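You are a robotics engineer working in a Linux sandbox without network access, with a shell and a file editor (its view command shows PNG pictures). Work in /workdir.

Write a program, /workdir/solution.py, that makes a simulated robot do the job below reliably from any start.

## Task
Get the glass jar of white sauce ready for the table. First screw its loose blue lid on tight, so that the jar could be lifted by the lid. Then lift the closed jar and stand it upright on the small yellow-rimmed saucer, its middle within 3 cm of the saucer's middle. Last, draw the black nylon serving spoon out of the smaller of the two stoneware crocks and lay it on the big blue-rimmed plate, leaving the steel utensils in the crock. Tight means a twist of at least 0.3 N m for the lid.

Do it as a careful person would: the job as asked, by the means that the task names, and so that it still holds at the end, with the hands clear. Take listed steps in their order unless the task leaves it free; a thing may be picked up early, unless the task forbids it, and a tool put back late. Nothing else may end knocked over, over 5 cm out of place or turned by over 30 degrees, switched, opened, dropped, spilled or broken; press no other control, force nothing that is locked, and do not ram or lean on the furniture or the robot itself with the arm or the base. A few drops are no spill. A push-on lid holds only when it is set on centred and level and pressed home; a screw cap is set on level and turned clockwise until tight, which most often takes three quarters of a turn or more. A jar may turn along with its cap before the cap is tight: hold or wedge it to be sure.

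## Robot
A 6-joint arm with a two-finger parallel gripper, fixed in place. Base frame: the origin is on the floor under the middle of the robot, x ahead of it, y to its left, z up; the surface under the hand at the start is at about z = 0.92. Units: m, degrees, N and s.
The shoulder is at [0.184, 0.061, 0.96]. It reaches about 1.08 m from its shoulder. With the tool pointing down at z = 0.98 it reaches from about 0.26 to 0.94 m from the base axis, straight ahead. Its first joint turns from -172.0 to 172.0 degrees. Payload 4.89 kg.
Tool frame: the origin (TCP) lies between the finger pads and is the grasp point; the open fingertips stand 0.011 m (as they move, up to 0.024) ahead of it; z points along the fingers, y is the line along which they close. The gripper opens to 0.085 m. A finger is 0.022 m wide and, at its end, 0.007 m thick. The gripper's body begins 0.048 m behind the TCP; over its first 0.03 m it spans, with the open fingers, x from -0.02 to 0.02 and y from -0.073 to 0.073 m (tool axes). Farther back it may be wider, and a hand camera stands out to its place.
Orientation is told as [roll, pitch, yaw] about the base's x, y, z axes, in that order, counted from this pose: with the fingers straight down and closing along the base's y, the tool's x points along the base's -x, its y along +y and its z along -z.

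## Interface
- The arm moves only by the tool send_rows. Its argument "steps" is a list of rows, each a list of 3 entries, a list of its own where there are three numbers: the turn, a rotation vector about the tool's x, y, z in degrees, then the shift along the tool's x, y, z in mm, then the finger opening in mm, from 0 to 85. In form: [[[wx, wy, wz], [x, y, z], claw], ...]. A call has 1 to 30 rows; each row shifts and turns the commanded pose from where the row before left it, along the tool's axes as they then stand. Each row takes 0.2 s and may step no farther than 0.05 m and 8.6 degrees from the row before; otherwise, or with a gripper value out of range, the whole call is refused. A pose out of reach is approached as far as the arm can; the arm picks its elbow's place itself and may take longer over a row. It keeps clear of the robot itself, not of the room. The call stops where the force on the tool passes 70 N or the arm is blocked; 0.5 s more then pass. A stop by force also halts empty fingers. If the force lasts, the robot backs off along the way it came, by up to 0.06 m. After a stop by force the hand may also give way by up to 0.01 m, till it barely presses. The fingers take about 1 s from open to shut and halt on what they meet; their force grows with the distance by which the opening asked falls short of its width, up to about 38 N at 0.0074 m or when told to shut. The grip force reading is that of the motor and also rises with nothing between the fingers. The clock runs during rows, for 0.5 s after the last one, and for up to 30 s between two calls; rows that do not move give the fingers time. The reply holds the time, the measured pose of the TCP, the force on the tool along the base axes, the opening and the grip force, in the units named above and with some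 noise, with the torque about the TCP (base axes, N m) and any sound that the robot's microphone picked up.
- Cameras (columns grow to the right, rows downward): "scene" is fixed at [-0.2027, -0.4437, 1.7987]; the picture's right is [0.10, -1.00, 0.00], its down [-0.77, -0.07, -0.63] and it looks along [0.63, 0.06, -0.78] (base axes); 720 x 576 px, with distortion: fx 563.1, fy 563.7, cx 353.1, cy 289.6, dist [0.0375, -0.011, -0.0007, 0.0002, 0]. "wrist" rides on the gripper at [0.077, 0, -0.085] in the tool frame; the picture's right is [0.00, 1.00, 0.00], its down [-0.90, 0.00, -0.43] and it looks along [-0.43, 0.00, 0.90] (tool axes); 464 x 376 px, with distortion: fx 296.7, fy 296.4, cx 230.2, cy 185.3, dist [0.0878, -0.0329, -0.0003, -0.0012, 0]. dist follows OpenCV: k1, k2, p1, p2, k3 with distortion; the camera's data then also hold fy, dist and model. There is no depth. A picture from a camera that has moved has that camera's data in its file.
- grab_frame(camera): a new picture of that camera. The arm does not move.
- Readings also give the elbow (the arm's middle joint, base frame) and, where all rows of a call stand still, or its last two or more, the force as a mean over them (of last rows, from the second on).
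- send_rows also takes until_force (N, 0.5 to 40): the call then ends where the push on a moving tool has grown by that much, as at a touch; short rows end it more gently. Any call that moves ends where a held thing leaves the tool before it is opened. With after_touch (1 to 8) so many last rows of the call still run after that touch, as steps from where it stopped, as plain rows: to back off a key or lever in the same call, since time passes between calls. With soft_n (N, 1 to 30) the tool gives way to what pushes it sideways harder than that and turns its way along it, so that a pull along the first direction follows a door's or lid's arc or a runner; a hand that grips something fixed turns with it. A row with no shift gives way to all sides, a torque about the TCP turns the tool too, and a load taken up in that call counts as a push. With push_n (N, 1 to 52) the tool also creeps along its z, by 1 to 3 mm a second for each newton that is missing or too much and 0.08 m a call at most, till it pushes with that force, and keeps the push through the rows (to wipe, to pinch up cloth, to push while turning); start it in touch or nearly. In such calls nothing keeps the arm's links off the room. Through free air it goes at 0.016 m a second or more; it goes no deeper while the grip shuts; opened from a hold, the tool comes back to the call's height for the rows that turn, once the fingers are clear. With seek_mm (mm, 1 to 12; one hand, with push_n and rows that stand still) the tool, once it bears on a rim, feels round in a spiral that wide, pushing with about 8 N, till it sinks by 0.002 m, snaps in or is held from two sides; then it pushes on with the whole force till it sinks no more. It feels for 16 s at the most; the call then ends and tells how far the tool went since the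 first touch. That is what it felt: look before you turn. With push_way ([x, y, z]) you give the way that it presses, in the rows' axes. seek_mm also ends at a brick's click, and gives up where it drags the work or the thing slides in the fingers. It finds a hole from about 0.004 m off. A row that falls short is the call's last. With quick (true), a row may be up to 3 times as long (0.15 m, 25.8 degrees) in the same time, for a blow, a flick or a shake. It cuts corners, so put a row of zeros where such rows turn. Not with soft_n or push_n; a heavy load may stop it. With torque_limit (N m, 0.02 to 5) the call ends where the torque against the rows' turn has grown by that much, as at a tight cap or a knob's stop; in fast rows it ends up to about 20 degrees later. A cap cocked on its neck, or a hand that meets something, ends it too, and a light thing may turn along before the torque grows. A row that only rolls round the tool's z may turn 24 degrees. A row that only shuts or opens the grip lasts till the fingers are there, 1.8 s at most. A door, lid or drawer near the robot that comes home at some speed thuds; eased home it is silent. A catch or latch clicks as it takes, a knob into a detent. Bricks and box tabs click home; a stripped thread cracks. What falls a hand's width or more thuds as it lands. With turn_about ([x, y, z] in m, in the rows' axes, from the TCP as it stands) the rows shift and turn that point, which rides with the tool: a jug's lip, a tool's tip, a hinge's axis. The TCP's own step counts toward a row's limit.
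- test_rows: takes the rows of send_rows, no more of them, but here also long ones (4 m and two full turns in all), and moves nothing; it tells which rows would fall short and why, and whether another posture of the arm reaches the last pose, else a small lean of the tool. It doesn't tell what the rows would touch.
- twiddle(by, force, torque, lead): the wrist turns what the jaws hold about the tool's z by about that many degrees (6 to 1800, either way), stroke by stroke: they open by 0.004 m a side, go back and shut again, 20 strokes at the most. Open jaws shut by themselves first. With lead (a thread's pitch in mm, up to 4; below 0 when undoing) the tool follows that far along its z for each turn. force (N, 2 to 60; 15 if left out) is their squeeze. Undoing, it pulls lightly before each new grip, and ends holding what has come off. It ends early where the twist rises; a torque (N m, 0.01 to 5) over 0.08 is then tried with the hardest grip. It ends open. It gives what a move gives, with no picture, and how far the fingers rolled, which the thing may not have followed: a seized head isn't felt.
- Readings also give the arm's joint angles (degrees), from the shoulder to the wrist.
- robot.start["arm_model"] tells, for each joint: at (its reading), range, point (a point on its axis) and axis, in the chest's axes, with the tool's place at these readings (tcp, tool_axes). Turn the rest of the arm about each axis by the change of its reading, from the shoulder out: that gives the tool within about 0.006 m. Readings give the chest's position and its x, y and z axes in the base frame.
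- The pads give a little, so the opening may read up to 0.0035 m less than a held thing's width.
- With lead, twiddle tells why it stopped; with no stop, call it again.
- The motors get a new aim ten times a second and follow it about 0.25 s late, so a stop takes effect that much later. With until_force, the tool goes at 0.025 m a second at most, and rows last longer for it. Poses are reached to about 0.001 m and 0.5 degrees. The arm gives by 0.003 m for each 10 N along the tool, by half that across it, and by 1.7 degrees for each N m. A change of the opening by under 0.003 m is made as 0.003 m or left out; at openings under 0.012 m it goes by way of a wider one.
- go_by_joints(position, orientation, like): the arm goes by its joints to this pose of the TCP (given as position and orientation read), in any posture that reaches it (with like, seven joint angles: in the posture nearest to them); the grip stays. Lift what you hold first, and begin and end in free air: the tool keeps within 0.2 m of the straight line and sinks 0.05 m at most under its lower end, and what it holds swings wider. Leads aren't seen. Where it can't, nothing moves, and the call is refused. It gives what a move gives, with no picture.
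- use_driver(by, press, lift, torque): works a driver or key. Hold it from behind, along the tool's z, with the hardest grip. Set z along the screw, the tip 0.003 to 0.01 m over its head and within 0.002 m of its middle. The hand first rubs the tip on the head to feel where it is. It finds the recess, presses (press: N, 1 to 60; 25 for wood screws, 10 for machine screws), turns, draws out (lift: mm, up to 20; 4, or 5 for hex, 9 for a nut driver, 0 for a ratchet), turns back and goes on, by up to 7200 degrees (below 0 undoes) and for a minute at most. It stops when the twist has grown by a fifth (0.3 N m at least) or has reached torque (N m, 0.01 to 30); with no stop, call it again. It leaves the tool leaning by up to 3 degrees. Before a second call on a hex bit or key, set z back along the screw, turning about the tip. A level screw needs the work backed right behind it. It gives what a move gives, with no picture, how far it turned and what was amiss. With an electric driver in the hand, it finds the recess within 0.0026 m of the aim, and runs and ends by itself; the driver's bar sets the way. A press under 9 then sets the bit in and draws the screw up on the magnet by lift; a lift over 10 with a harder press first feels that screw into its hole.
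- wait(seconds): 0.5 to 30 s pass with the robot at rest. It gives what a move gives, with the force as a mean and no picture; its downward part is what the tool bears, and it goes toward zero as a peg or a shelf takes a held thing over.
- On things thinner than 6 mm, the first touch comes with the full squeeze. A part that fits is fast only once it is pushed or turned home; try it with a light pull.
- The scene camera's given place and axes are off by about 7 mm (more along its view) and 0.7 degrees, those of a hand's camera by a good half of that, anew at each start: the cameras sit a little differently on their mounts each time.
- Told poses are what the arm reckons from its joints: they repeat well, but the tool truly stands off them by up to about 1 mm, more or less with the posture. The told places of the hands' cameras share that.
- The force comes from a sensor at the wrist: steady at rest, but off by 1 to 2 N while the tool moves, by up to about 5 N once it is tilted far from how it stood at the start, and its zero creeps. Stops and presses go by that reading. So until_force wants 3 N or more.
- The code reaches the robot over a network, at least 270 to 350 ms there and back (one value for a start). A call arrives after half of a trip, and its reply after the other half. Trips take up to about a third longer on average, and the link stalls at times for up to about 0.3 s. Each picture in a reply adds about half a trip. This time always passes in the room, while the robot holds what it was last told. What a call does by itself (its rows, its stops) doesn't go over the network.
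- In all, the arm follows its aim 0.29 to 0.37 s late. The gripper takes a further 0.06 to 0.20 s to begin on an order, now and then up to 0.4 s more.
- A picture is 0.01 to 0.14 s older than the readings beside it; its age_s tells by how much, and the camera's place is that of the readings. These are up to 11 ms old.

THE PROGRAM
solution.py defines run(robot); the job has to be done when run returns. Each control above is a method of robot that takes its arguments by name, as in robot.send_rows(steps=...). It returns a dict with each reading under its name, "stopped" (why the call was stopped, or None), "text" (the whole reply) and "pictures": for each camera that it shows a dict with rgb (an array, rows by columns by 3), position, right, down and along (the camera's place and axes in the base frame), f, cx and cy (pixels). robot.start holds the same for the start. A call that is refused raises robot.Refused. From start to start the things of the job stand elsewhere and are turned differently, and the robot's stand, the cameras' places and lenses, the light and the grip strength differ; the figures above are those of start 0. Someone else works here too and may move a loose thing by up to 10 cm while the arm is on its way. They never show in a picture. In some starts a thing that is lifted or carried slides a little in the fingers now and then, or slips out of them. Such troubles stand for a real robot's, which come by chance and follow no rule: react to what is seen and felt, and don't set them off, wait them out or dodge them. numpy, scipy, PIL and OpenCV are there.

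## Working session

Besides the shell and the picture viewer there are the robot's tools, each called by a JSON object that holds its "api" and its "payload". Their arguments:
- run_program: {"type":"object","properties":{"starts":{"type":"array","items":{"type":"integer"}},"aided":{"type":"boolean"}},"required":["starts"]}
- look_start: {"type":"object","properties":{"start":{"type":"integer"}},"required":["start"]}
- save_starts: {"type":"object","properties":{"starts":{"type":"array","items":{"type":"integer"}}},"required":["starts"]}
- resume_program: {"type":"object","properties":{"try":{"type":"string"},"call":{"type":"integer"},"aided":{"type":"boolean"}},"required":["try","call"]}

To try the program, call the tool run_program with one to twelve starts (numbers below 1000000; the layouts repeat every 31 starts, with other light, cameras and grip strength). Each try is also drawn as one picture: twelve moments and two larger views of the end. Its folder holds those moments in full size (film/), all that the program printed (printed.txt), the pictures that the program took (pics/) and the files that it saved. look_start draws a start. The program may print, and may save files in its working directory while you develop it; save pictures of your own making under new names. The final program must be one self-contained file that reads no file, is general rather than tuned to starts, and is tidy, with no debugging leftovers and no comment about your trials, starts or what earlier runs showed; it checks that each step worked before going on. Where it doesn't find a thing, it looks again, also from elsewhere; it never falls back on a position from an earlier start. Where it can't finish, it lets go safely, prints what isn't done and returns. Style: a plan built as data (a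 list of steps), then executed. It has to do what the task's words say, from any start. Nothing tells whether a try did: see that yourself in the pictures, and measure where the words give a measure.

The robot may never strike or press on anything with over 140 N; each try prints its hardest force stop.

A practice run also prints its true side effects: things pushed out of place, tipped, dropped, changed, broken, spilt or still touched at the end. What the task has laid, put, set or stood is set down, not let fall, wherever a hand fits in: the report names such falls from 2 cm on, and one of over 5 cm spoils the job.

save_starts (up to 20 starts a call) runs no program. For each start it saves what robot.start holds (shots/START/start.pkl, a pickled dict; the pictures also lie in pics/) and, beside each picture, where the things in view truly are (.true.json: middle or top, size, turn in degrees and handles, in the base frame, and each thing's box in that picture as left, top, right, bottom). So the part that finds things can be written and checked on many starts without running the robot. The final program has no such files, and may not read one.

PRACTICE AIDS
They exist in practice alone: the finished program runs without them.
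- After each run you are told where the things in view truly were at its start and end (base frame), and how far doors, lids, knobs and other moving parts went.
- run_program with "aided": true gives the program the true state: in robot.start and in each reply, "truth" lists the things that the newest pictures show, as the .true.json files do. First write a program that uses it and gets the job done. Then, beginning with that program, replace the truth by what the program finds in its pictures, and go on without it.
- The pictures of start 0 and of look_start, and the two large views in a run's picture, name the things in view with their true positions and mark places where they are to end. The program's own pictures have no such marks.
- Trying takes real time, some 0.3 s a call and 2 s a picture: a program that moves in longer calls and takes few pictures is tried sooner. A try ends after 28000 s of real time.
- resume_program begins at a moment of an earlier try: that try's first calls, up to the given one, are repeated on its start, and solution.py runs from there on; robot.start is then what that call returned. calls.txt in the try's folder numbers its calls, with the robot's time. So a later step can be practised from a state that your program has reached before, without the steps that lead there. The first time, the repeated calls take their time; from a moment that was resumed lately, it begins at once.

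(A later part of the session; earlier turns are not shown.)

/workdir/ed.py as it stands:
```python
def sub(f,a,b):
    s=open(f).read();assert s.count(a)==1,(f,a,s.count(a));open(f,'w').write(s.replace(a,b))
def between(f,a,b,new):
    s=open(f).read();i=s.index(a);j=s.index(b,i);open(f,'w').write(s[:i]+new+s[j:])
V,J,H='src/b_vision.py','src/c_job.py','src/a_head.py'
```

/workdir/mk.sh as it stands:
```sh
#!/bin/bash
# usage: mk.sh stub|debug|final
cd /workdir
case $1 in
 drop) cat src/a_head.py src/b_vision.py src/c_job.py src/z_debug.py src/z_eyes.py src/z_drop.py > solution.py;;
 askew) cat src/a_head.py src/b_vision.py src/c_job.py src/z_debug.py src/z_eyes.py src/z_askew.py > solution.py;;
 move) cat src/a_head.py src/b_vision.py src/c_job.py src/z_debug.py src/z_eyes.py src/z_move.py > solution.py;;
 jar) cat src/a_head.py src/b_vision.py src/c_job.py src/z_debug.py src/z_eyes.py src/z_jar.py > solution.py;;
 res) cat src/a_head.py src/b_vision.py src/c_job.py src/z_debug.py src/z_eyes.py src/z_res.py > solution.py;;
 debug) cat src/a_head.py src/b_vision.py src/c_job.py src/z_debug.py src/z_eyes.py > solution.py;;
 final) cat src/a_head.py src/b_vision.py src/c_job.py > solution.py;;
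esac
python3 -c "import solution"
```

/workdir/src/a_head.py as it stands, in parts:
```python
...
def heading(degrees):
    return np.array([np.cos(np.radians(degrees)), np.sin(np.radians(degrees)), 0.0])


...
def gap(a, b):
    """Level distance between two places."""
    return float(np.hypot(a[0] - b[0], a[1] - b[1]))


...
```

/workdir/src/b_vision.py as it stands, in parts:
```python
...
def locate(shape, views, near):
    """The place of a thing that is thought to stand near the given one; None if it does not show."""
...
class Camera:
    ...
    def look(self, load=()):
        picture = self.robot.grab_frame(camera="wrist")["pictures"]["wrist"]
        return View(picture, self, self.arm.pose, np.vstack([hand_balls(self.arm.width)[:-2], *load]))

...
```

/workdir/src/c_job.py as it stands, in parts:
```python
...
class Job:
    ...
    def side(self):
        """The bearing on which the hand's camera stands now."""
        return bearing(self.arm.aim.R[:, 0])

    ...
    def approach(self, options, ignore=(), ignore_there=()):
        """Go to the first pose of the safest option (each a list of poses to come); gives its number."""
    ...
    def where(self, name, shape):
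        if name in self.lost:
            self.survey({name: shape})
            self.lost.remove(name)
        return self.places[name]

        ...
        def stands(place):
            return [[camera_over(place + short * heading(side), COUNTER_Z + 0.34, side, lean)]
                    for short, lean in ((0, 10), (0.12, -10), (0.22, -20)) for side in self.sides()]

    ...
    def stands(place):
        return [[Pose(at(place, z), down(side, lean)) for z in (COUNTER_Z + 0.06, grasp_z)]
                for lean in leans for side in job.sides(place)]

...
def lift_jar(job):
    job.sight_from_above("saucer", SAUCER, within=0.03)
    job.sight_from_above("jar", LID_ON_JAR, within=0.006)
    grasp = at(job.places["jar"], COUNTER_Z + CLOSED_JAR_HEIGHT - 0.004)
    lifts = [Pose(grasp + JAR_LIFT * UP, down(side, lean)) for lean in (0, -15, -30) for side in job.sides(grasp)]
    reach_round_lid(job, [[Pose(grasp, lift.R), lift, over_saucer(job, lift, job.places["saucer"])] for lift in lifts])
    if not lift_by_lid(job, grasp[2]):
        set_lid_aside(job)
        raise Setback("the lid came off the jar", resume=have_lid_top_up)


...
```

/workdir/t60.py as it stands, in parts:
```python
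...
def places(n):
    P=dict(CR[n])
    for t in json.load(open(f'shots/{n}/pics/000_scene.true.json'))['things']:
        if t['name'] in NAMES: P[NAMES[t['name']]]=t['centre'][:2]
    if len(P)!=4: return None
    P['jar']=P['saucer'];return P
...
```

{"api": "run_program", "payload": {"starts": [512,513,514,515,516,517,518,519,520,521,522,523]}}

```text
start 512: the program ran to its end; ended at 429 s after 280 calls; force stops 0; side effects: none; picture: runs/079_start512/film.png
truly, at the start (base frame, m): jar of pasta sauce middle [0.48, -0.53, 0.999], turned -120.0 degrees; saucer middle [0.226, -0.679, 0.929], turned 14.0 degrees; serving spoon middle [0.649, -0.661, 1.077], turned -130.0 degrees; dinner plate middle [0.594, -0.212, 0.932], turned 135.0 degrees; lid middle [0.276, -0.361, 0.927], turned 135.0 degrees
truly, at the end (base frame, m): jar of pasta sauce middle [0.226, -0.681, 1.006], turned -159.0 degrees; saucer middle [0.226, -0.679, 0.929], turned 14.0 degrees; serving spoon middle [0.568, -0.197, 0.948], turned -27.0 degrees; dinner plate middle [0.594, -0.212, 0.932], turned 135.0 degrees; spatula middle [0.82, -0.484, 1.07], turned 29.0 degrees; slotted turner middle [0.776, -0.542, 1.092], turned -152.0 degrees; big stoneware crock middle [0.805, -0.515, 1.023], turned 135.0 degrees; slotted turner middle [0.635, -0.611, 1.073], turned 116.0 degrees; serving spoon middle [0.68, -0.615, 1.064], turned 3.0 degrees; small stoneware crock middle [0.659, -0.631, 1.016], turned 135.0 degrees
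stand the jar on the saucer: the saucer is not where it was
Done: the closed jar stands on the saucer and the black spoon lies on the plate.

start 513: the program ran to its end; ended at 301 s after 160 calls; force stops 0; side effects: none; picture: runs/079_start513/film.png
truly, at the start (base frame, m): jar of pasta sauce middle [0.269, -0.463, 0.999], turned -136.0 degrees; saucer middle [0.243, -0.724, 0.929], turned -150.0 degrees; serving spoon middle [0.614, -0.626, 1.077], turned -130.0 degrees; dinner plate middle [0.585, -0.151, 0.932], turned 135.0 degrees; lid middle [0.267, -0.299, 0.927], turned 135.0 degrees
truly, at the end (base frame, m): jar of pasta sauce middle [0.244, -0.725, 1.006], turned -163.0 degrees; saucer middle [0.243, -0.724, 0.929], turned -150.0 degrees; serving spoon middle [0.554, -0.131, 0.948], turned -18.0 degrees; dinner plate middle [0.585, -0.151, 0.932], turned 135.0 degrees; spatula middle [0.785, -0.449, 1.07], turned 29.0 degrees; slotted turner middle [0.74, -0.506, 1.091], turned -152.0 degrees; big stoneware crock middle [0.769, -0.479, 1.023], turned 135.0 degrees; slotted turner middle [0.6, -0.575, 1.073], turned 116.0 degrees; serving spoon middle [0.646, -0.583, 1.064], turned 0.0 degrees; coral pattern mug middle [0.864, -0.411, 1.473], turned -134.0 degrees; small stoneware crock middle [0.624, -0.595, 1.016], turned 135.0 degrees
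truly, parts that move: sink-side top drawer slides from 0 (shut) to 420 (open) mm: 0 at the start, 0 to 0 on the way, 0 at the end
Done: the closed jar stands on the saucer and the black spoon lies on the plate.

start 514: the program ran to its end; ended at 318 s after 192 calls; force stops 0; side effects: none; picture: runs/079_start514/film.png
truly, at the start (base frame, m): jar of pasta sauce middle [0.364, -0.544, 0.999], turned -75.0 degrees; saucer middle [0.244, -0.672, 0.929], turned -57.0 degrees; serving spoon middle [0.685, -0.626, 1.077], turned -130.0 degrees; dinner plate middle [0.467, -0.218, 0.932], turned 146.0 degrees; lid middle [0.271, -0.455, 0.927], turned 135.0 degrees
truly, at the end (base frame, m): jar of pasta sauce middle [0.242, -0.673, 1.006], turned -100.0 degrees; saucer middle [0.244, -0.672, 0.929], turned -57.0 degrees; serving spoon middle [0.442, -0.209, 0.948], turned -24.0 degrees; dinner plate middle [0.467, -0.218, 0.932], turned 146.0 degrees; slotted turner middle [0.671, -0.575, 1.073], turned 116.0 degrees; slotted turner middle [0.812, -0.507, 1.092], turned -152.0 degrees; spatula middle [0.855, -0.449, 1.07], turned 29.0 degrees; serving spoon middle [0.716, -0.58, 1.064], turned 2.0 degrees; big stoneware crock middle [0.84, -0.479, 1.023], turned 135.0 degrees; small stoneware crock middle [0.694, -0.595, 1.016], turned 135.0 degrees
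truly, parts that move: blind cord pull turns from -1 (shut) to 40 (open) degrees: 0 at the start, 0 to 0 on the way, 0 at the end
lift the jar: the held thing slipped out of the fingers
Done: the closed jar stands on the saucer and the black spoon lies on the plate.

start 515: the program ran to its end; ended at 297 s after 205 calls; force stops 0; side effects: none; picture: runs/079_start515/film.png
truly, at the start (base frame, m): jar of pasta sauce middle [0.308, -0.404, 0.999], turned 102.0 degrees; saucer middle [0.24, -0.63, 0.929], turned 53.0 degrees; serving spoon middle [0.614, -0.626, 1.077], turned -130.0 degrees; dinner plate middle [0.438, -0.18, 0.932], turned -38.0 degrees; lid middle [0.265, -0.301, 0.927], turned 135.0 degrees
truly, at the end (base frame, m): jar of pasta sauce middle [0.238, -0.63, 1.006], turned 58.0 degrees; saucer middle [0.24, -0.63, 0.929], turned 53.0 degrees; serving spoon middle [0.409, -0.169, 0.948], turned -21.0 degrees; dinner plate middle [0.438, -0.18, 0.932], turned -38.0 degrees; spatula middle [0.784, -0.449, 1.07], turned 29.0 degrees; slotted turner middle [0.6, -0.575, 1.073], turned 116.0 degrees; slotted turner middle [0.74, -0.506, 1.092], turned -153.0 degrees; big stoneware crock middle [0.769, -0.479, 1.023], turned 135.0 degrees; serving spoon middle [0.645, -0.579, 1.065], turned 3.0 degrees
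truly, parts that move: hot tap turns from 0 (shut) to 80 (open) degrees: 0 at the start, 0 to 0 on the way, 0 at the end; blind cord pull turns from -1 (shut) to 40 (open) degrees: 0 at the start, 0 to 0 on the way, 0 at the end
Done: the closed jar stands on the saucer and the black spoon lies on the plate.

start 516: the program ran to its end; ended at 309 s after 217 calls; force stops 0; side effects: none; picture: runs/079_start516/film.png
truly, at the start (base frame, m): jar of pasta sauce middle [0.21, -0.48, 0.999], turned -37.0 degrees; saucer middle [0.327, -0.773, 0.929], turned -67.0 degrees; serving spoon middle [0.649, -0.732, 1.077], turned -130.0 degrees; dinner plate middle [0.474, -0.293, 0.932], turned 134.0 degrees; lid middle [0.101, -0.606, 0.927], turned 135.0 degrees
truly, at the end (base frame, m): jar of pasta sauce middle [0.327, -0.772, 1.006], turned -49.0 degrees; saucer middle [0.327, -0.773, 0.929], turned -67.0 degrees; serving spoon middle [0.453, -0.279, 0.948], turned -32.0 degrees; dinner plate middle [0.474, -0.293, 0.932], turned 134.0 degrees; spatula middle [0.82, -0.555, 1.07], turned 29.0 degrees; slotted turner middle [0.636, -0.681, 1.073], turned 116.0 degrees; slotted turner middle [0.777, -0.615, 1.092], turned -151.0 degrees; serving spoon middle [0.681, -0.688, 1.064], turned 1.0 degrees; big stoneware crock middle [0.805, -0.586, 1.023], turned 135.0 degrees; small stoneware crock middle [0.659, -0.701, 1.016], turned 135.0 degrees
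truly, parts that move: blind cord pull turns from -1 (shut) to 40 (open) degrees: 0 at the start, 0 to 0 on the way, 0 at the end; hot tap turns from 0 (shut) to 80 (open) degrees: 0 at the start, 0 to 0 on the way, 0 at the end
Done: the closed jar stands on the saucer and the black spoon lies on the plate.

start 517: the program ran to its end; ended at 345 s after 226 calls; force stops 0; side effects: none; picture: runs/079_start517/film.png
truly, at the start (base frame, m): jar of pasta sauce middle [0.393, -0.39, 0.999], turned -175.0 degrees; saucer middle [0.11, -0.593, 0.929], turned 174.0 degrees; serving spoon middle [0.649, -0.59, 1.077], turned -130.0 degrees; dinner plate middle [0.585, -0.216, 0.932], turned 40.0 degrees; lid middle [0.238, -0.327, 0.927], turned 135.0 degrees
truly, at the end (base frame, m): jar of pasta sauce middle [0.11, -0.593, 1.006], turned 118.0 degrees; saucer middle [0.11, -0.593, 0.929], turned 174.0 degrees; serving spoon middle [0.555, -0.187, 0.948], turned -30.0 degrees; dinner plate middle [0.585, -0.216, 0.932], turned 40.0 degrees; slotted turner middle [0.772, -0.463, 1.09], turned -156.0 degrees; spatula middle [0.82, -0.413, 1.07], turned 29.0 degrees; slotted turner middle [0.635, -0.54, 1.073], turned 116.0 degrees; big stoneware crock middle [0.805, -0.444, 1.023], turned 135.0 degrees; serving spoon middle [0.682, -0.548, 1.064], turned 0.0 degrees; small stoneware crock middle [0.659, -0.56, 1.016], turned 135.0 degrees; poppy mug middle [0.789, -0.485, 1.473], turned -133.0 degrees
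truly, parts that move: sink-side top drawer slides from 0 (shut) to 420 (open) mm: 0 at the start, 0 to 0 on the way, 0 at the end; hot tap turns from 0 (shut) to 80 (open) degrees: 0 at the start, 0 to 0 on the way, 0 at the end; tap spout turns from -45 (shut) to 45 (open) degrees: 0 at the start, 0 to 0 on the way, 0 at the end
stand the jar on the saucer: the held thing slipped out of the fingers
Done: the closed jar stands on the saucer and the black spoon lies on the plate.

start 518: the program ran to its end; ended at 652 s after 903 calls; force stops 0; side effects: pasta sauce jar/cap on the floor; picture: runs/079_start518/film.png
truly, at the start (base frame, m): jar of pasta sauce middle [0.362, -0.458, 0.999], turned -21.0 degrees; saucer middle [0.206, -0.713, 0.929], turned 38.0 degrees; serving spoon middle [0.579, -0.661, 1.077], turned -130.0 degrees; dinner plate middle [0.449, -0.22, 0.932], turned 62.0 degrees; lid middle [0.037, -0.528, 0.927], turned 135.0 degrees
truly, at the end (base frame, m): jar of pasta sauce middle [0.362, -0.458, 0.999], turned -21.0 degrees; saucer middle [0.206, -0.713, 0.929], turned 38.0 degrees; serving spoon middle [0.579, -0.661, 1.077], turned -130.0 degrees; dinner plate middle [0.449, -0.22, 0.932], turned 62.0 degrees
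truly, parts that move: hot tap turns from 0 (shut) to 80 (open) degrees: 0 at the start, 0 to 0 on the way, 0 at the end
set the lid on the jar: the lid has slid far up the fingers
set the lid on the jar: the lid has slid far up the fingers
pick up the lid: the held thing slipped out of the fingers
have the lid lie top up: the lid is not where it was
have the lid lie top up: could not find the lid
have the lid lie top up: could not find the lid
have the lid lie top up: could not find the lid
Not done: have the lid lie top up; pick up the lid; set the lid on the jar; screw the lid tight; lift the jar; stand the jar on the saucer; check the jar on the saucer; take hold of the black spoon; draw the spoon out of the crock; have the spoon in the hand; lay the spoon on the plate; check the spoon on the plate.

start 519: the program ran to its end; ended at 314 s after 218 calls; force stops 0; side effects: none; picture: runs/079_start519/film.png
truly, at the start (base frame, m): jar of pasta sauce middle [0.392, -0.557, 0.999], turned 15.0 degrees; saucer middle [0.166, -0.749, 0.929], turned 49.0 degrees; serving spoon middle [0.649, -0.661, 1.077], turned -130.0 degrees; dinner plate middle [0.549, -0.286, 0.932], turned 155.0 degrees; lid middle [0.235, -0.49, 0.927], turned 135.0 degrees
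truly, at the end (base frame, m): jar of pasta sauce middle [0.166, -0.747, 1.006], turned -25.0 degrees; saucer middle [0.166, -0.749, 0.929], turned 49.0 degrees; serving spoon middle [0.531, -0.261, 0.948], turned -35.0 degrees; dinner plate middle [0.549, -0.286, 0.932], turned 155.0 degrees; slotted turner middle [0.776, -0.542, 1.092], turned -152.0 degrees; spatula middle [0.82, -0.484, 1.07], turned 29.0 degrees; slotted turner middle [0.636, -0.611, 1.073], turned 116.0 degrees; serving spoon middle [0.68, -0.615, 1.064], turned 3.0 degrees; big stoneware crock middle [0.805, -0.515, 1.023], turned 135.0 degrees; small stoneware crock middle [0.659, -0.631, 1.016], turned 135.0 degrees; poppy mug middle [0.789, -0.556, 1.473], turned -133.0 degrees; coral pattern mug middle [0.899, -0.446, 1.473], turned -134.0 degrees
truly, parts that move: sink-side top drawer slides from 0 (shut) to 420 (open) mm: 0 at the start, 0 to 0 on the way, 0 at the end; blind cord pull turns from -1 (shut) to 40 (open) degrees: 0 at the start, 0 to 0 on the way, 0 at the end; hot tap turns from 0 (shut) to 80 (open) degrees: 0 at the start, 0 to 0 on the way, 0 at the end; tap spout turns from -45 (shut) to 45 (open) degrees: 0 at the start, 0 to 0 on the way, 0 at the end
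Done: the closed jar stands on the saucer and the black spoon lies on the plate.

start 520: the program ran to its end; ended at 323 s after 193 calls; force stops 0; side effects: none; picture: runs/079_start520/film.png
truly, at the start (base frame, m): jar of pasta sauce middle [0.477, -0.432, 0.999], turned 163.0 degrees; saucer middle [0.249, -0.547, 0.929], turned -43.0 degrees; serving spoon middle [0.685, -0.626, 1.077], turned -130.0 degrees; dinner plate middle [0.585, -0.196, 0.932], turned -98.0 degrees; lid middle [0.279, -0.358, 0.927], turned 135.0 degrees
truly, at the end (base frame, m): jar of pasta sauce middle [0.249, -0.547, 1.006], turned 125.0 degrees; saucer middle [0.249, -0.547, 0.929], turned -43.0 degrees; serving spoon middle [0.555, -0.179, 0.948], turned -24.0 degrees; dinner plate middle [0.585, -0.196, 0.932], turned -98.0 degrees; spatula middle [0.855, -0.449, 1.07], turned 29.0 degrees; slotted turner middle [0.81, -0.504, 1.09], turned -154.0 degrees; slotted turner middle [0.671, -0.576, 1.073], turned 116.0 degrees; big stoneware crock middle [0.84, -0.479, 1.023], turned 135.0 degrees; serving spoon middle [0.718, -0.584, 1.064], turned -1.0 degrees; small stoneware crock middle [0.695, -0.596, 1.016], turned 134.0 degrees
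lift the jar: the held thing slipped out of the fingers
Done: the closed jar stands on the saucer and the black spoon lies on the plate.

start 521: the program ran to its end; ended at 323 s after 191 calls; force stops 0; side effects: none; picture: runs/079_start521/film.png
truly, at the start (base frame, m): jar of pasta sauce middle [0.214, -0.515, 0.999], turned -144.0 degrees; saucer middle [0.309, -0.759, 0.929], turned 50.0 degrees; serving spoon middle [0.649, -0.661, 1.077], turned -130.0 degrees; dinner plate middle [0.464, -0.3, 0.932], turned -10.0 degrees; lid middle [0.105, -0.531, 0.927], turned 135.0 degrees
truly, at the end (base frame, m): jar of pasta sauce middle [0.31, -0.759, 1.006], turned -156.0 degrees; saucer middle [0.309, -0.759, 0.929], turned 50.0 degrees; serving spoon middle [0.446, -0.276, 0.948], turned -42.0 degrees; dinner plate middle [0.464, -0.3, 0.932], turned -10.0 degrees; slotted turner middle [0.635, -0.611, 1.073], turned 116.0 degrees; slotted turner middle [0.774, -0.538, 1.09], turned -153.0 degrees; serving spoon middle [0.682, -0.619, 1.064], turned -1.0 degrees; spatula middle [0.82, -0.484, 1.07], turned 29.0 degrees; small stoneware crock middle [0.659, -0.631, 1.016], turned 135.0 degrees; big stoneware crock middle [0.805, -0.515, 1.023], turned 135.0 degrees
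truly, parts that move: sink-side top drawer slides from 0 (shut) to 420 (open) mm: 0 at the start, 0 to 0 on the way, 0 at the end; blind cord pull turns from -1 (shut) to 40 (open) degrees: 0 at the start, 0 to 0 on the way, 0 at the end
Done: the closed jar stands on the saucer and the black spoon lies on the plate.

start 522: the program ran to its end; ended at 316 s after 186 calls; force stops 0; side effects: none; picture: runs/079_start522/film.png
truly, at the start (base frame, m): jar of pasta sauce middle [0.279, -0.419, 0.999], turned -116.0 degrees; saucer middle [0.269, -0.803, 0.929], turned -146.0 degrees; serving spoon middle [0.579, -0.661, 1.077], turned -130.0 degrees; dinner plate middle [0.427, -0.198, 0.932], turned -54.0 degrees; lid middle [0.195, -0.371, 0.927], turned 135.0 degrees; slotted turner middle [0.564, -0.611, 1.073], turned 117.0 degrees; serving spoon middle [0.612, -0.62, 1.064], turned -1.0 degrees
truly, at the end (base frame, m): jar of pasta sauce middle [0.269, -0.804, 1.006], turned -143.0 degrees; saucer middle [0.269, -0.803, 0.929], turned -146.0 degrees; serving spoon middle [0.398, -0.181, 0.948], turned -24.0 degrees; dinner plate middle [0.427, -0.198, 0.932], turned -54.0 degrees; spatula middle [0.749, -0.484, 1.07], turned 29.0 degrees; slotted turner middle [0.703, -0.537, 1.09], turned -154.0 degrees; slotted turner middle [0.565, -0.611, 1.073], turned 116.0 degrees; big stoneware crock middle [0.734, -0.515, 1.023], turned 135.0 degrees; serving spoon middle [0.612, -0.619, 1.064], turned -1.0 degrees
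truly, parts that move: sink-side top drawer slides from 0 (shut) to 420 (open) mm: 0 at the start, 0 to 0 on the way, 0 at the end; blind cord pull turns from -1 (shut) to 40 (open) degrees: 0 at the start, 0 to 0 on the way, 0 at the end
Done: the closed jar stands on the saucer and the black spoon lies on the plate.

start 523: the program ran to its end; ended at 303 s after 187 calls; force stops 0; side effects: none; picture: runs/079_start523/film.png
truly, at the start (base frame, m): jar of pasta sauce middle [0.502, -0.426, 0.999], turned -13.0 degrees; saucer middle [0.197, -0.588, 0.929], turned 175.0 degrees; serving spoon middle [0.685, -0.626, 1.077], turned -130.0 degrees; dinner plate middle [0.651, -0.155, 0.932], turned 135.0 degrees; lid middle [0.333, -0.303, 0.927], turned 135.0 degrees; slotted turner middle [0.671, -0.576, 1.073], turned 117.0 degrees; serving spoon middle [0.718, -0.585, 1.064], turned -1.0 degrees; slotted turner middle [0.814, -0.512, 1.092], turned -149.0 degrees; small stoneware crock middle [0.694, -0.595, 1.016], turned 135.0 degrees
truly, at the end (base frame, m): jar of pasta sauce middle [0.198, -0.59, 1.006], turned -59.0 degrees; saucer middle [0.197, -0.588, 0.929], turned 175.0 degrees; serving spoon middle [0.62, -0.14, 0.948], turned -19.0 degrees; dinner plate middle [0.651, -0.155, 0.932], turned 135.0 degrees; spatula middle [0.855, -0.449, 1.07], turned 29.0 degrees; slotted turner middle [0.811, -0.507, 1.092], turned -152.0 degrees; big stoneware crock middle [0.84, -0.479, 1.023], turned 135.0 degrees; serving spoon middle [0.716, -0.58, 1.064], turned 2.0 degrees; small stoneware crock middle [0.694, -0.595, 1.016], turned 135.0 degrees
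truly, parts that move: hot tap turns from 0 (shut) to 80 (open) degrees: 0 at the start, 0 to 0 on the way, 0 at the end
Done: the closed jar stands on the saucer and the black spoon lies on the plate.
```

View /workdir/runs/079_start518/film.png

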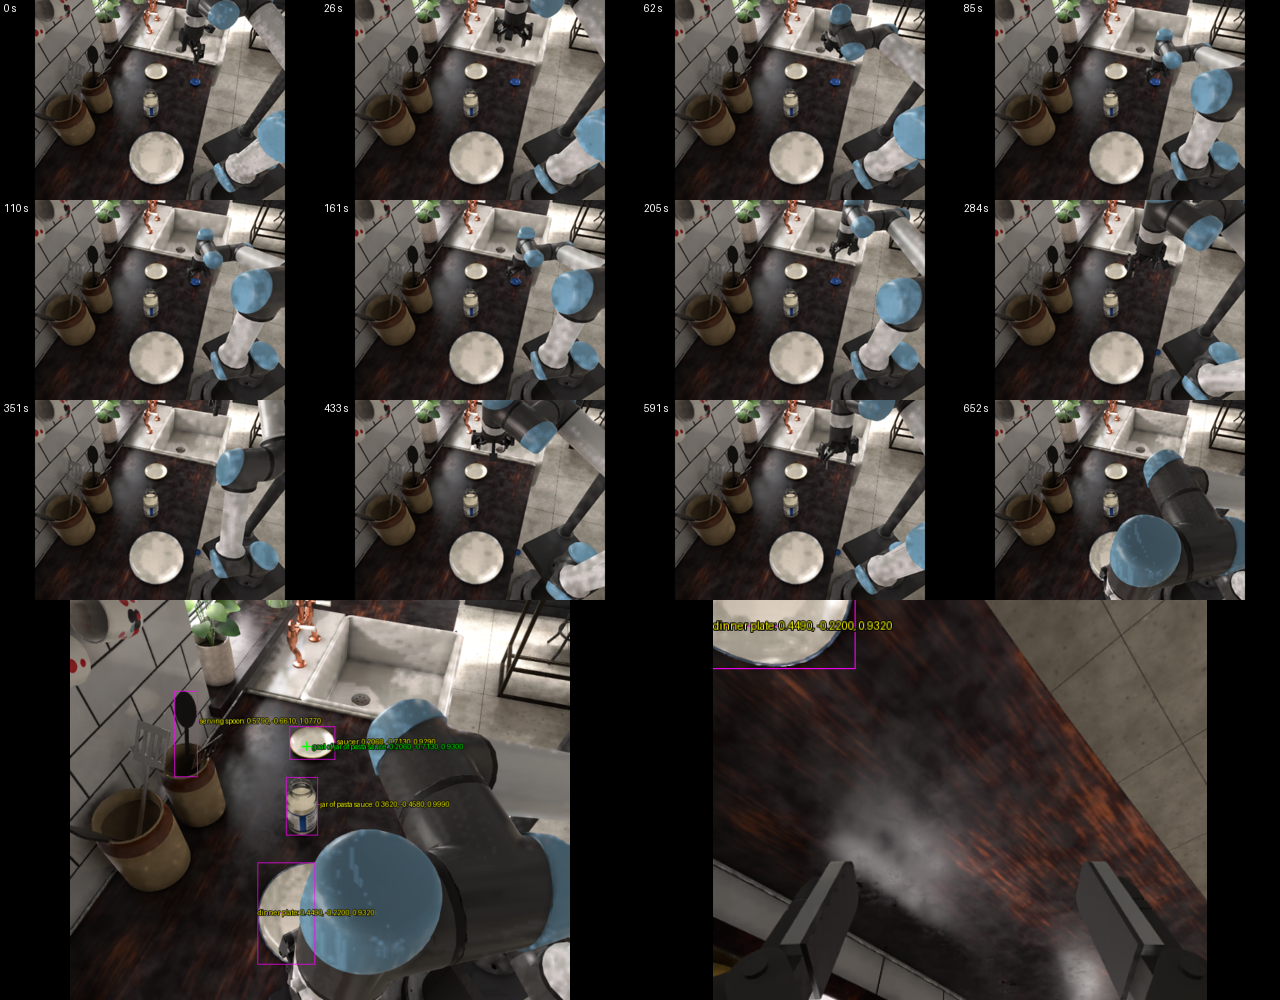

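```bash
cd /workdir && ls runs/079_start518 runs/079_start518/pics | head -80 | tr '\n' ' '; echo; grep -v test_rows runs/079_start518/calls.txt | sed -n 1,130p | cut -c1-200
```

```text
runs/079_start518: calls.txt film film.png pics printed.txt solution.py  runs/079_start518/pics: 000_scene.json 000_scene.png 000_wrist.json 000_wrist.png 005_wrist.json 005_wrist.png 020_wrist.json 020_wrist.png 048_wrist.json 048_wrist.png 071_wrist.json 071_wrist.png 081_wrist.json 081_wrist.png 085_wrist.json 085_wrist.png 089_wrist.json 089_wrist.png 139_wrist.json 139_wrist.png 143_wrist.json 143_wrist.png 147_wrist.json 147_wrist.png 159_wrist.json 159_wrist.png 168_wrist.json 168_wrist.png 172_wrist.json 172_wrist.png 184_wrist.json 184_wrist.png 196_wrist.json 196_wrist.png 205_wrist.json 205_wrist.png 208_wrist.json 208_wrist.png 220_wrist.json 220_wrist.png 231_wrist.json 231_wrist.png 243_wrist.json 243_wrist.png 246_wrist.json 246_wrist.png 249_wrist.json 249_wrist.png 277_wrist.json 277_wrist.png 280_wrist.json 280_wrist.png 286_wrist.json 286_wrist.png 300_wrist.json 300_wrist.png 327_wrist.json 327_wrist.png 349_wrist.json 349_wrist.png 358_wrist.json 358_wrist.png 362_wrist.json 362_wrist.png 365_wrist.json 365_wrist.png 379_wrist.json 379_wrist.png 431_wrist.json 431_wrist.png 485_wrist.json 
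1 1.1 s send_rows
3 5.8 s send_rows
4 6.1 s grab_frame
17 13.3 s send_rows
18 13.7 s grab_frame
43 25.8 s send_rows
44 26.2 s grab_frame
64 36.5 s send_rows
65 36.9 s grab_frame
73 42.7 s send_rows
74 43.2 s grab_frame
76 51.3 s send_rows
77 51.6 s grab_frame
79 56.5 s send_rows
80 56.8 s grab_frame
125 77.8 s send_rows
126 78.2 s grab_frame
128 84.9 s send_rows
129 85.3 s grab_frame
131 90.4 s send_rows
132 90.7 s grab_frame
133 93.2 s send_rows
135 96.2 s send_rows
136 99.2 s send_rows
137 100.4 s send_rows
138 102.7 s send_rows
139 104.3 s send_rows
141 107.7 s send_rows
142 108.0 s grab_frame
143 109.5 s send_rows
144 112.6 s send_rows
145 115.1 s send_rows
146 118.7 s send_rows
148 124.1 s send_rows
149 124.6 s grab_frame
151 126.9 s send_rows
152 127.2 s grab_frame
153 128.8 s send_rows
155 135.7 s send_rows
156 139.9 s send_rows
157 141.6 s send_rows
158 142.8 s send_rows
159 146.4 s send_rows
161 148.6 s send_rows
162 149.0 s grab_frame
163 151.6 s send_rows
165 154.4 s send_rows
166 157.3 s send_rows
167 158.6 s send_rows
168 161.1 s send_rows
169 162.8 s send_rows
171 166.1 s send_rows
172 166.5 s grab_frame
173 168.0 s send_rows
174 171.0 s send_rows
175 173.6 s send_rows
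176 177.2 s send_rows
178 182.8 s send_rows
179 183.2 s grab_frame
181 185.5 s send_rows
182 185.9 s grab_frame
183 187.5 s send_rows
185 194.2 s send_rows
186 198.5 s send_rows
187 200.3 s send_rows
188 201.6 s send_rows
189 205.2 s send_rows
191 207.6 s send_rows
192 208.0 s grab_frame
193 210.6 s send_rows
195 213.5 s send_rows
196 216.5 s send_rows
197 217.8 s send_rows
198 220.2 s send_rows
199 221.6 s send_rows
201 224.8 s send_rows
202 225.1 s grab_frame
203 226.6 s send_rows
204 229.7 s send_rows
205 232.0 s send_rows
206 235.7 s send_rows
207 237.0 s send_rows
208 239.4 s send_rows
209 240.7 s send_rows
211 242.9 s send_rows
212 243.2 s grab_frame
214 246.0 s send_rows
215 246.3 s grab_frame
217 249.5 s send_rows
218 249.9 s grab_frame
244 262.5 s send_rows
245 262.9 s grab_frame
247 265.9 s send_rows
248 266.2 s grab_frame
249 267.8 s send_rows
250 269.0 s send_rows
252 273.4 s send_rows
253 273.8 s grab_frame
266 281.3 s send_rows
267 281.7 s grab_frame
292 294.2 s send_rows
293 294.6 s grab_frame
313 304.7 s send_rows
314 305.1 s grab_frame
322 310.8 s send_rows
323 311.2 s grab_frame
325 315.5 s send_rows
326 315.9 s grab_frame
328 319.6 s send_rows
329 320.0 s grab_frame
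342 327.5 s send_rows
343 327.9 s grab_frame
392 351.2 s send_rows
393 351.6 s grab_frame
445 376.1 s send_rows
446 376.4 s grab_frame
454 382.3 s send_rows
455 382.7 s grab_frame
457 386.0 s send_rows
458 386.4 s grab_frame
460 389.7 s send_rows
461 390.0 s grab_frame
463 393.5 s send_rows
464 393.9 s grab_frame
465 396.2 s send_rows
466 397.4 s send_rows
468 401.1 s send_rows
469 401.5 s grab_frame
482 408.9 s send_rows
483 409.3 s grab_frame
```

```bash
cd /workdir && cat mont.py; python3 - <<'EOF'
from PIL import Image,ImageDraw
ns=[159,168,172,184,196,205,208,220,231,243,246,249]
W,H=464,376
im=Image.new('RGB',(W*4,H*3))
for i,n in enumerate(ns):
    p=Image.open(f'/workdir/runs/079_start518/pics/{n:03d}_wrist.png').convert('RGB');ImageDraw.Draw(p).text((5,5),str(n),fill=(255,255,0));im.paste(p,(W*(i%4),H*(i//4)))
im.save('/workdir/v/m518.png')
EOF
```

```text
import sys,cv2,numpy as np
def mont(ims,cols,out,scale=1.0):
    ims=[cv2.resize(i,None,fx=scale,fy=scale,interpolation=cv2.INTER_AREA if scale<1 else cv2.INTER_CUBIC) for i in ims]
    h=max(i.shape[0] for i in ims);w=max(i.shape[1] for i in ims)
    rows=(len(ims)+cols-1)//cols
    M=np.zeros((rows*h,cols*w,3),np.uint8)
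    for k,i in enumerate(ims):
        r,c=divmod(k,cols);M[r*h:r*h+i.shape[0],c*w:c*w+i.shape[1]]=i
    cv2.imwrite(out,M)
```

View /workdir/v/m518.png

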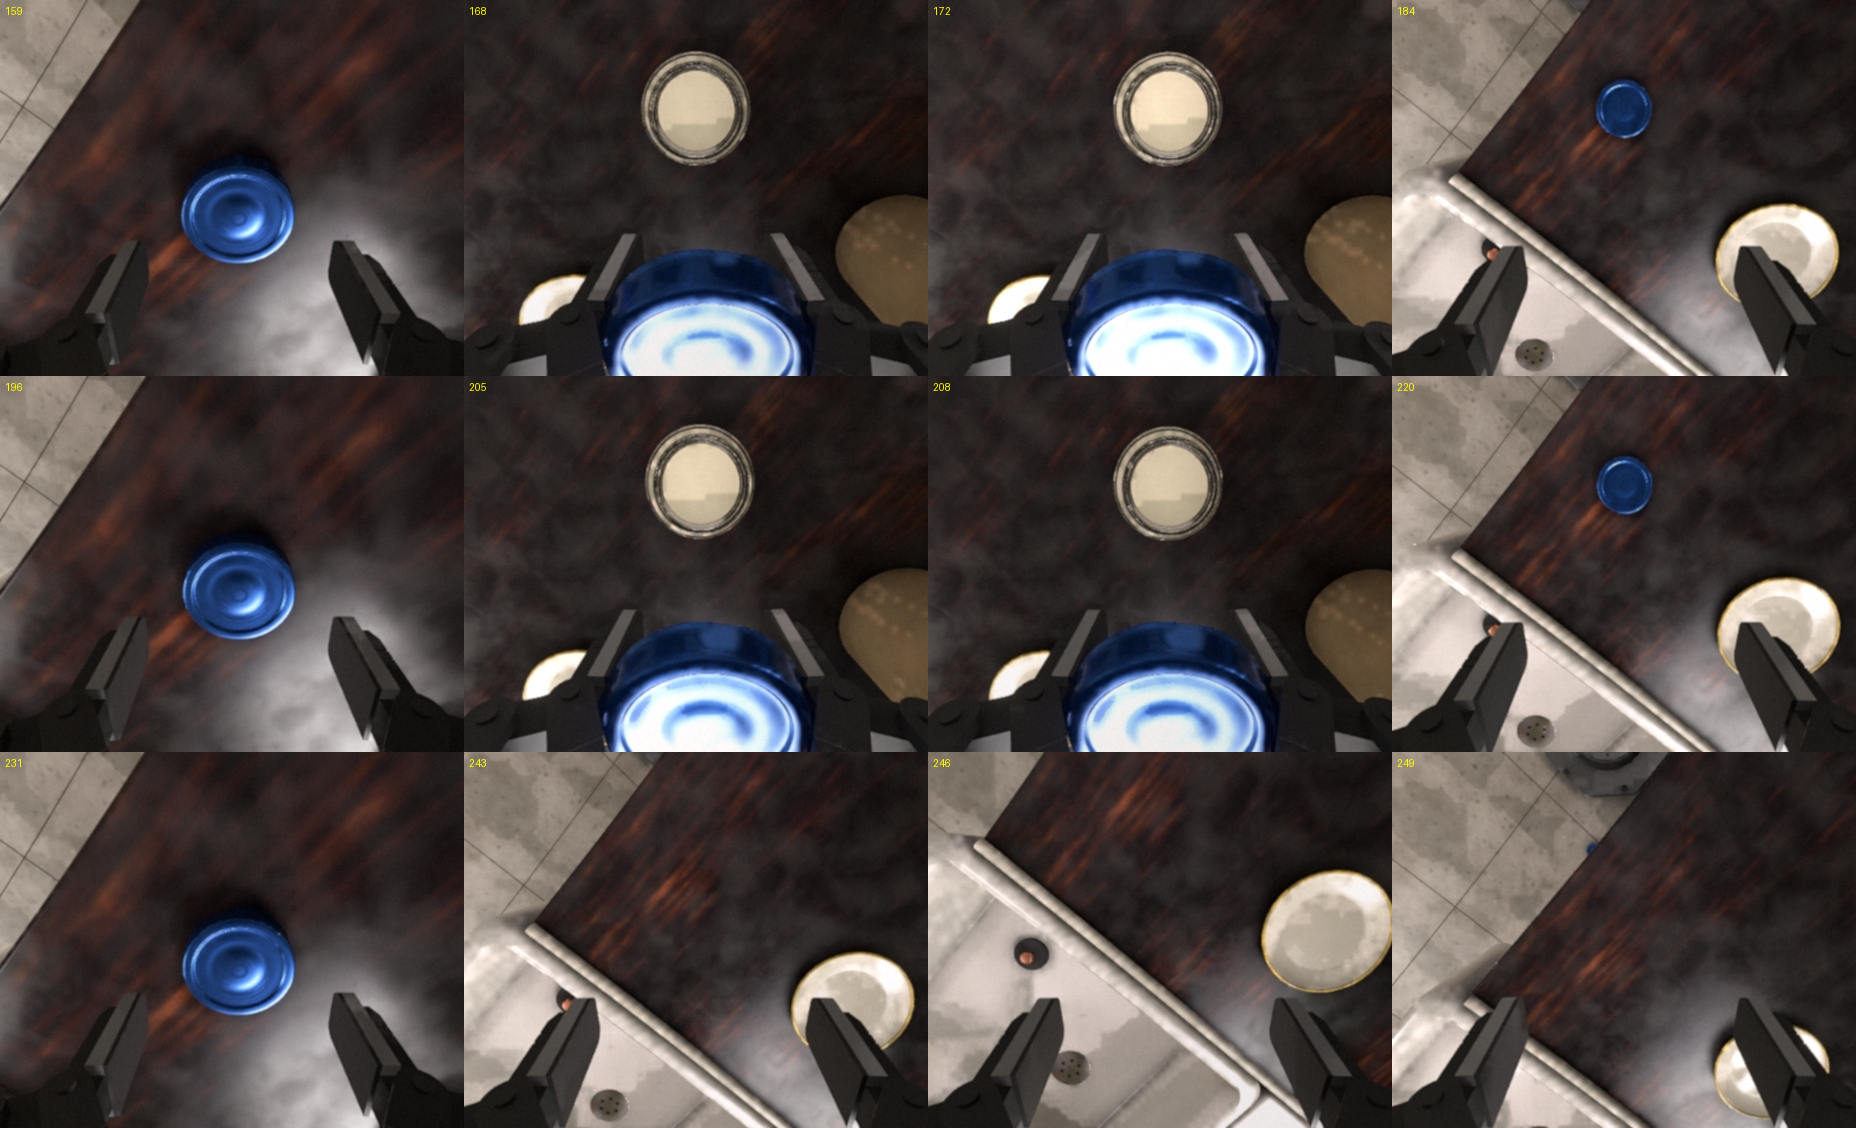

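```bash
cd /workdir && ls runs/079_start512/pics/*wrist.png | wc -l; python3 - <<'EOF'
from PIL import Image,ImageDraw
import glob
fs=sorted(glob.glob('/workdir/runs/079_start512/pics/*wrist.png'))[19:43]
W,H=309,250
im=Image.new('RGB',(W*6,H*4))
for i,f in enumerate(fs):
    p=Image.open(f).convert('RGB').resize((W,H));ImageDraw.Draw(p).text((5,5),f[-13:-10],fill=(255,255,0));im.paste(p,(W*(i%6),H*(i//6)))
im.save('/workdir/v/m512.png')
EOF
```

```text
51
```

View /workdir/v/m512.png

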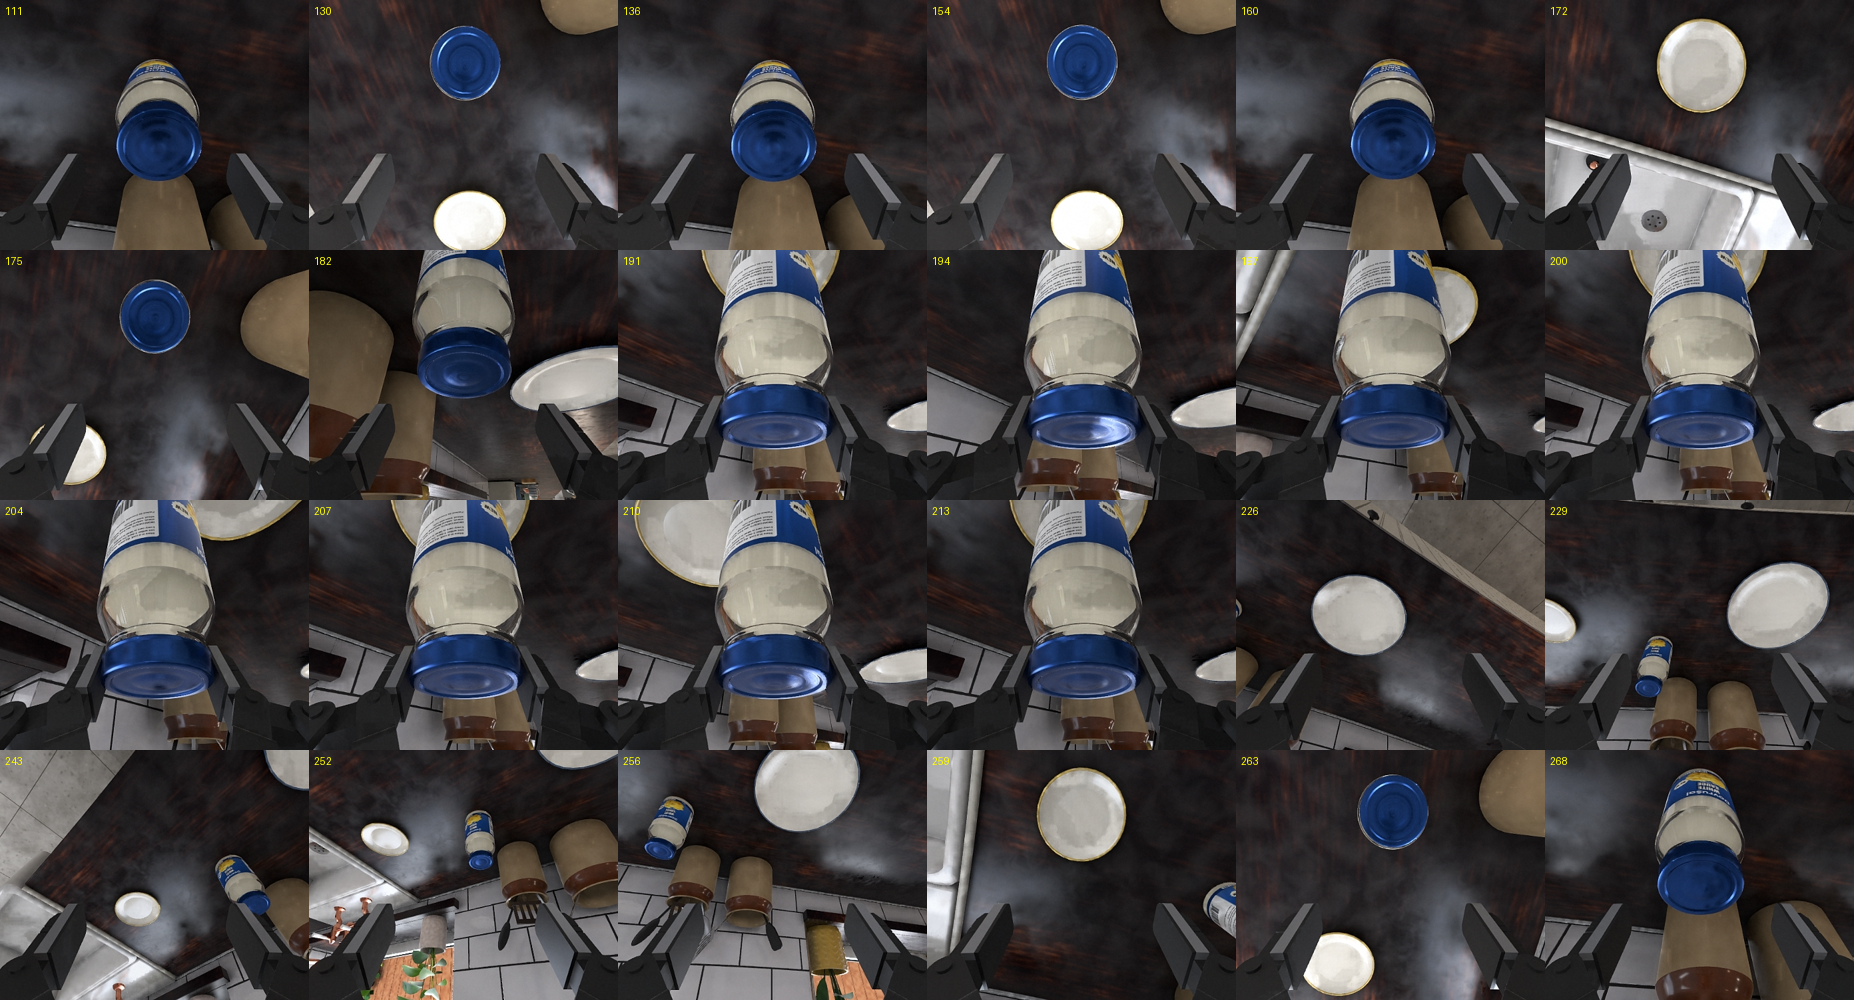

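```bash
cd /workdir && cat > /tmp/e3.py <<'EOF'
from ed import *
between(J,'''        `stands` gives the options for looking at a place.''','''        self.lost.add(name)''','''        `stands` gives the options for looking at a place. The result is the last picture. What the hand
        holds may hide the thing from there: then it is enough to have just seen it from the side, unmoved.
        """
        offsets = [0.09 * heading(self.side() + angle) for angle in (90, 270, 180, 0)]
        place, unmoved = self.where(name, shape), False
        for _ in range(8):
            self.approach(stands(place), **planning)
            view = self.camera.look(self.load)
            found = locate(shape, [view], self.places[name])
            if found is not None:
                unmoved, self.places[name] = gap(found, self.places[name]) < within, found
                if gap(found, place) < within:
                    return view
                place = found
            elif unmoved and self.held:
                return view
            elif offsets:
                place = self.places[name] + offsets.pop(0)
            else:
                break
''')
EOF
PYTHONPATH=. python3 /tmp/e3.py && git diff --no-index --stat src_bak8 src | cat; cat src/z_jar.py src/z_move.py
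```

```text
# ---- development only: let the jar go over the saucer's rim once, and stop after the jar's steps
_rng=np.random.default_rng();_first=[True];_sg=Job.sight
def _sg2(job,name,shape,stands,*a,**k):
    if _first[0] and job.held=='jar':
        _first[0]=False;arm=job.arm;d=_rng.uniform(0.06,0.09);s=job.places['saucer']
        arm.go(over_saucer(job,arm.aim,s+d*unit(at(arm.aim.p-s,0))),step=0.02);log('FORCED DROP',d)
        arm.fingers(OPEN);raise Setback('forced drop')
    return _sg(job,name,shape,stands,*a,**k)
Job.sight=_sg2
PLAN=PLAN[:9]

# ---- development only: pretend that things stood elsewhere when they were last seen
_rng=np.random.default_rng();_done=set();_sg=Job.sight
def _sg2(job,name,shape,stands,*a,**k):
    key=(name,[f.function for f in _inspect.stack() if f.function in [s.action.__name__ for s in PLAN]][-1])
    if key not in _done and shape is not JAR_MOUTH and _rng.random()<0.6:
        d=_rng.uniform(0.05,0.1)*heading(_rng.uniform(0,360));job.places[name]=job.places[name]+d;log('FORCED MOVE',key,d)
    _done.add(key)
    return _sg(job,name,shape,stands,*a,**k)
Job.sight=_sg2bash: git: command not found
```

```bash
cd /workdir && sed -i 's/for angle in (90, 270, 180, 0)\]/for angle in (180, 0, 90, 270)]/' src/c_job.py && ./mk.sh debug && sed -i 's/for lean in (0, -15, -30) for side in job.sides(grasp)/for lean in (-30,) for side in job.sides(grasp)/' solution.py && echo 'PLAN=PLAN[:9]' >> solution.py && python3 -c "import solution" && grep -c "for lean in (-30,)" solution.py
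```

```text
1
```

{"api": "run_program", "payload": {"starts": [512,513,515,519], "aided": true}}

```text
start 512: the program ran to its end; ended at 264 s after 172 calls; force stops 0; side effects: none; picture: runs/080_start512/film.png
truly, at the start (base frame, m): jar of pasta sauce middle [0.48, -0.53, 0.999], turned -120.0 degrees; saucer middle [0.226, -0.679, 0.929], turned 14.0 degrees; serving spoon middle [0.649, -0.661, 1.077], turned -130.0 degrees; dinner plate middle [0.594, -0.212, 0.932], turned 135.0 degrees; lid middle [0.276, -0.361, 0.927], turned 135.0 degrees
truly, at the end (base frame, m): jar of pasta sauce middle [0.225, -0.679, 1.006], turned -158.0 degrees; saucer middle [0.226, -0.679, 0.929], turned 14.0 degrees; dinner plate middle [0.594, -0.212, 0.932], turned 135.0 degrees; lid middle [0.225, -0.679, 1.082], turned 128.0 degrees; slotted turner middle [0.635, -0.611, 1.073], turned 117.0 degrees; geranium pot middle [0.431, -1.035, 1.183], turned 135.0 degrees; small stoneware crock middle [0.659, -0.631, 1.016], turned 135.0 degrees; serving spoon middle [0.683, -0.62, 1.064], turned -1.0 degrees
Done: the closed jar stands on the saucer and the black spoon lies on the plate.

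start 513: the program ran to its end; ended at 224 s after 125 calls; force stops 0; side effects: none; picture: runs/080_start513/film.png
truly, at the start (base frame, m): jar of pasta sauce middle [0.269, -0.463, 0.999], turned -136.0 degrees; saucer middle [0.243, -0.724, 0.929], turned -150.0 degrees; serving spoon middle [0.614, -0.626, 1.077], turned -130.0 degrees; dinner plate middle [0.585, -0.151, 0.932], turned 135.0 degrees; lid middle [0.267, -0.299, 0.927], turned 135.0 degrees
truly, at the end (base frame, m): jar of pasta sauce middle [0.24, -0.724, 1.006], turned -158.0 degrees; saucer middle [0.243, -0.724, 0.929], turned -150.0 degrees; serving spoon middle [0.614, -0.626, 1.077], turned -130.0 degrees; dinner plate middle [0.585, -0.151, 0.932], turned 135.0 degrees; lid middle [0.24, -0.724, 1.082], turned -158.0 degrees
truly, parts that move: sink-side top drawer slides from 0 (shut) to 420 (open) mm: 0 at the start, 0 to 0 on the way, 0 at the end; hot tap turns from 0 (shut) to 80 (open) degrees: 0 at the start, 0 to 0 on the way, 0 at the end
Done: the closed jar stands on the saucer and the black spoon lies on the plate.

start 515: the program ran to its end; ended at 225 s after 170 calls; force stops 0; side effects: none; picture: runs/080_start515/film.png
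truly, at the start (base frame, m): jar of pasta sauce middle [0.308, -0.404, 0.999], turned 102.0 degrees; saucer middle [0.24, -0.63, 0.929], turned 53.0 degrees; serving spoon middle [0.614, -0.626, 1.077], turned -130.0 degrees; dinner plate middle [0.438, -0.18, 0.932], turned -38.0 degrees; lid middle [0.265, -0.301, 0.927], turned 135.0 degrees
truly, at the end (base frame, m): jar of pasta sauce middle [0.241, -0.629, 1.006], turned 71.0 degrees; saucer middle [0.24, -0.63, 0.929], turned 53.0 degrees; serving spoon middle [0.614, -0.626, 1.077], turned -130.0 degrees; dinner plate middle [0.438, -0.18, 0.932], turned -38.0 degrees; lid middle [0.241, -0.629, 1.082], turned -164.0 degrees; geranium pot middle [0.396, -0.999, 1.183], turned 135.0 degrees; slotted turner middle [0.6, -0.576, 1.073], turned 117.0 degrees; blind cord pull middle [0.474, -0.849, 1.462], turned to 0.0 degrees (shut -1.0, open 40.0); small stoneware crock middle [0.624, -0.595, 1.016], turned 135.0 degrees; serving spoon middle [0.647, -0.585, 1.064], turned -1.0 degrees; hot tap middle [0.098, -1.066, 1.079], turned to 0.0 degrees (shut 0.0, open 80.0)
truly, parts that move: hot tap turns from 0 (shut) to 80 (open) degrees: 0 at the start, 0 to 0 on the way, 0 at the end; blind cord pull turns from -1 (shut) to 40 (open) degrees: 0 at the start, 0 to 0 on the way, 0 at the end
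Done: the closed jar stands on the saucer and the black spoon lies on the plate.

start 519: the program ran to its end; ended at 254 s after 194 calls; force stops 0; side effects: none; picture: runs/080_start519/film.png
truly, at the start (base frame, m): jar of pasta sauce middle [0.392, -0.557, 0.999], turned 15.0 degrees; saucer middle [0.166, -0.749, 0.929], turned 49.0 degrees; serving spoon middle [0.649, -0.661, 1.077], turned -130.0 degrees; dinner plate middle [0.549, -0.286, 0.932], turned 155.0 degrees; lid middle [0.235, -0.49, 0.927], turned 135.0 degrees
truly, at the end (base frame, m): jar of pasta sauce middle [0.166, -0.748, 1.006], turned -22.0 degrees; saucer middle [0.166, -0.749, 0.929], turned 49.0 degrees; serving spoon middle [0.649, -0.661, 1.077], turned -130.0 degrees; dinner plate middle [0.549, -0.286, 0.932], turned 155.0 degrees; lid middle [0.166, -0.748, 1.082], turned -172.0 degrees; hot tap middle [0.133, -1.102, 1.079], turned to 0.0 degrees (shut 0.0, open 80.0); tap spout middle [0.031, -1.127, 1.193], turned to 0.0 degrees (shut -45.0, open 45.0); geranium pot middle [0.431, -1.035, 1.183], turned 135.0 degrees
truly, parts that move: sink-side top drawer slides from 0 (shut) to 420 (open) mm: 0 at the start, 0 to 0 on the way, 0 at the end; blind cord pull turns from -1 (shut) to 40 (open) degrees: 0 at the start, 0 to 0 on the way, 0 at the end; hot tap turns from 0 (shut) to 80 (open) degrees: 0 at the start, 0 to 0 on the way, 0 at the end; tap spout turns from -45 (shut) to 45 (open) degrees: 0 at the start, 0 to 0 on the way, 0 at the end
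Done: the closed jar stands on the saucer and the black spoon lies on the plate.
```

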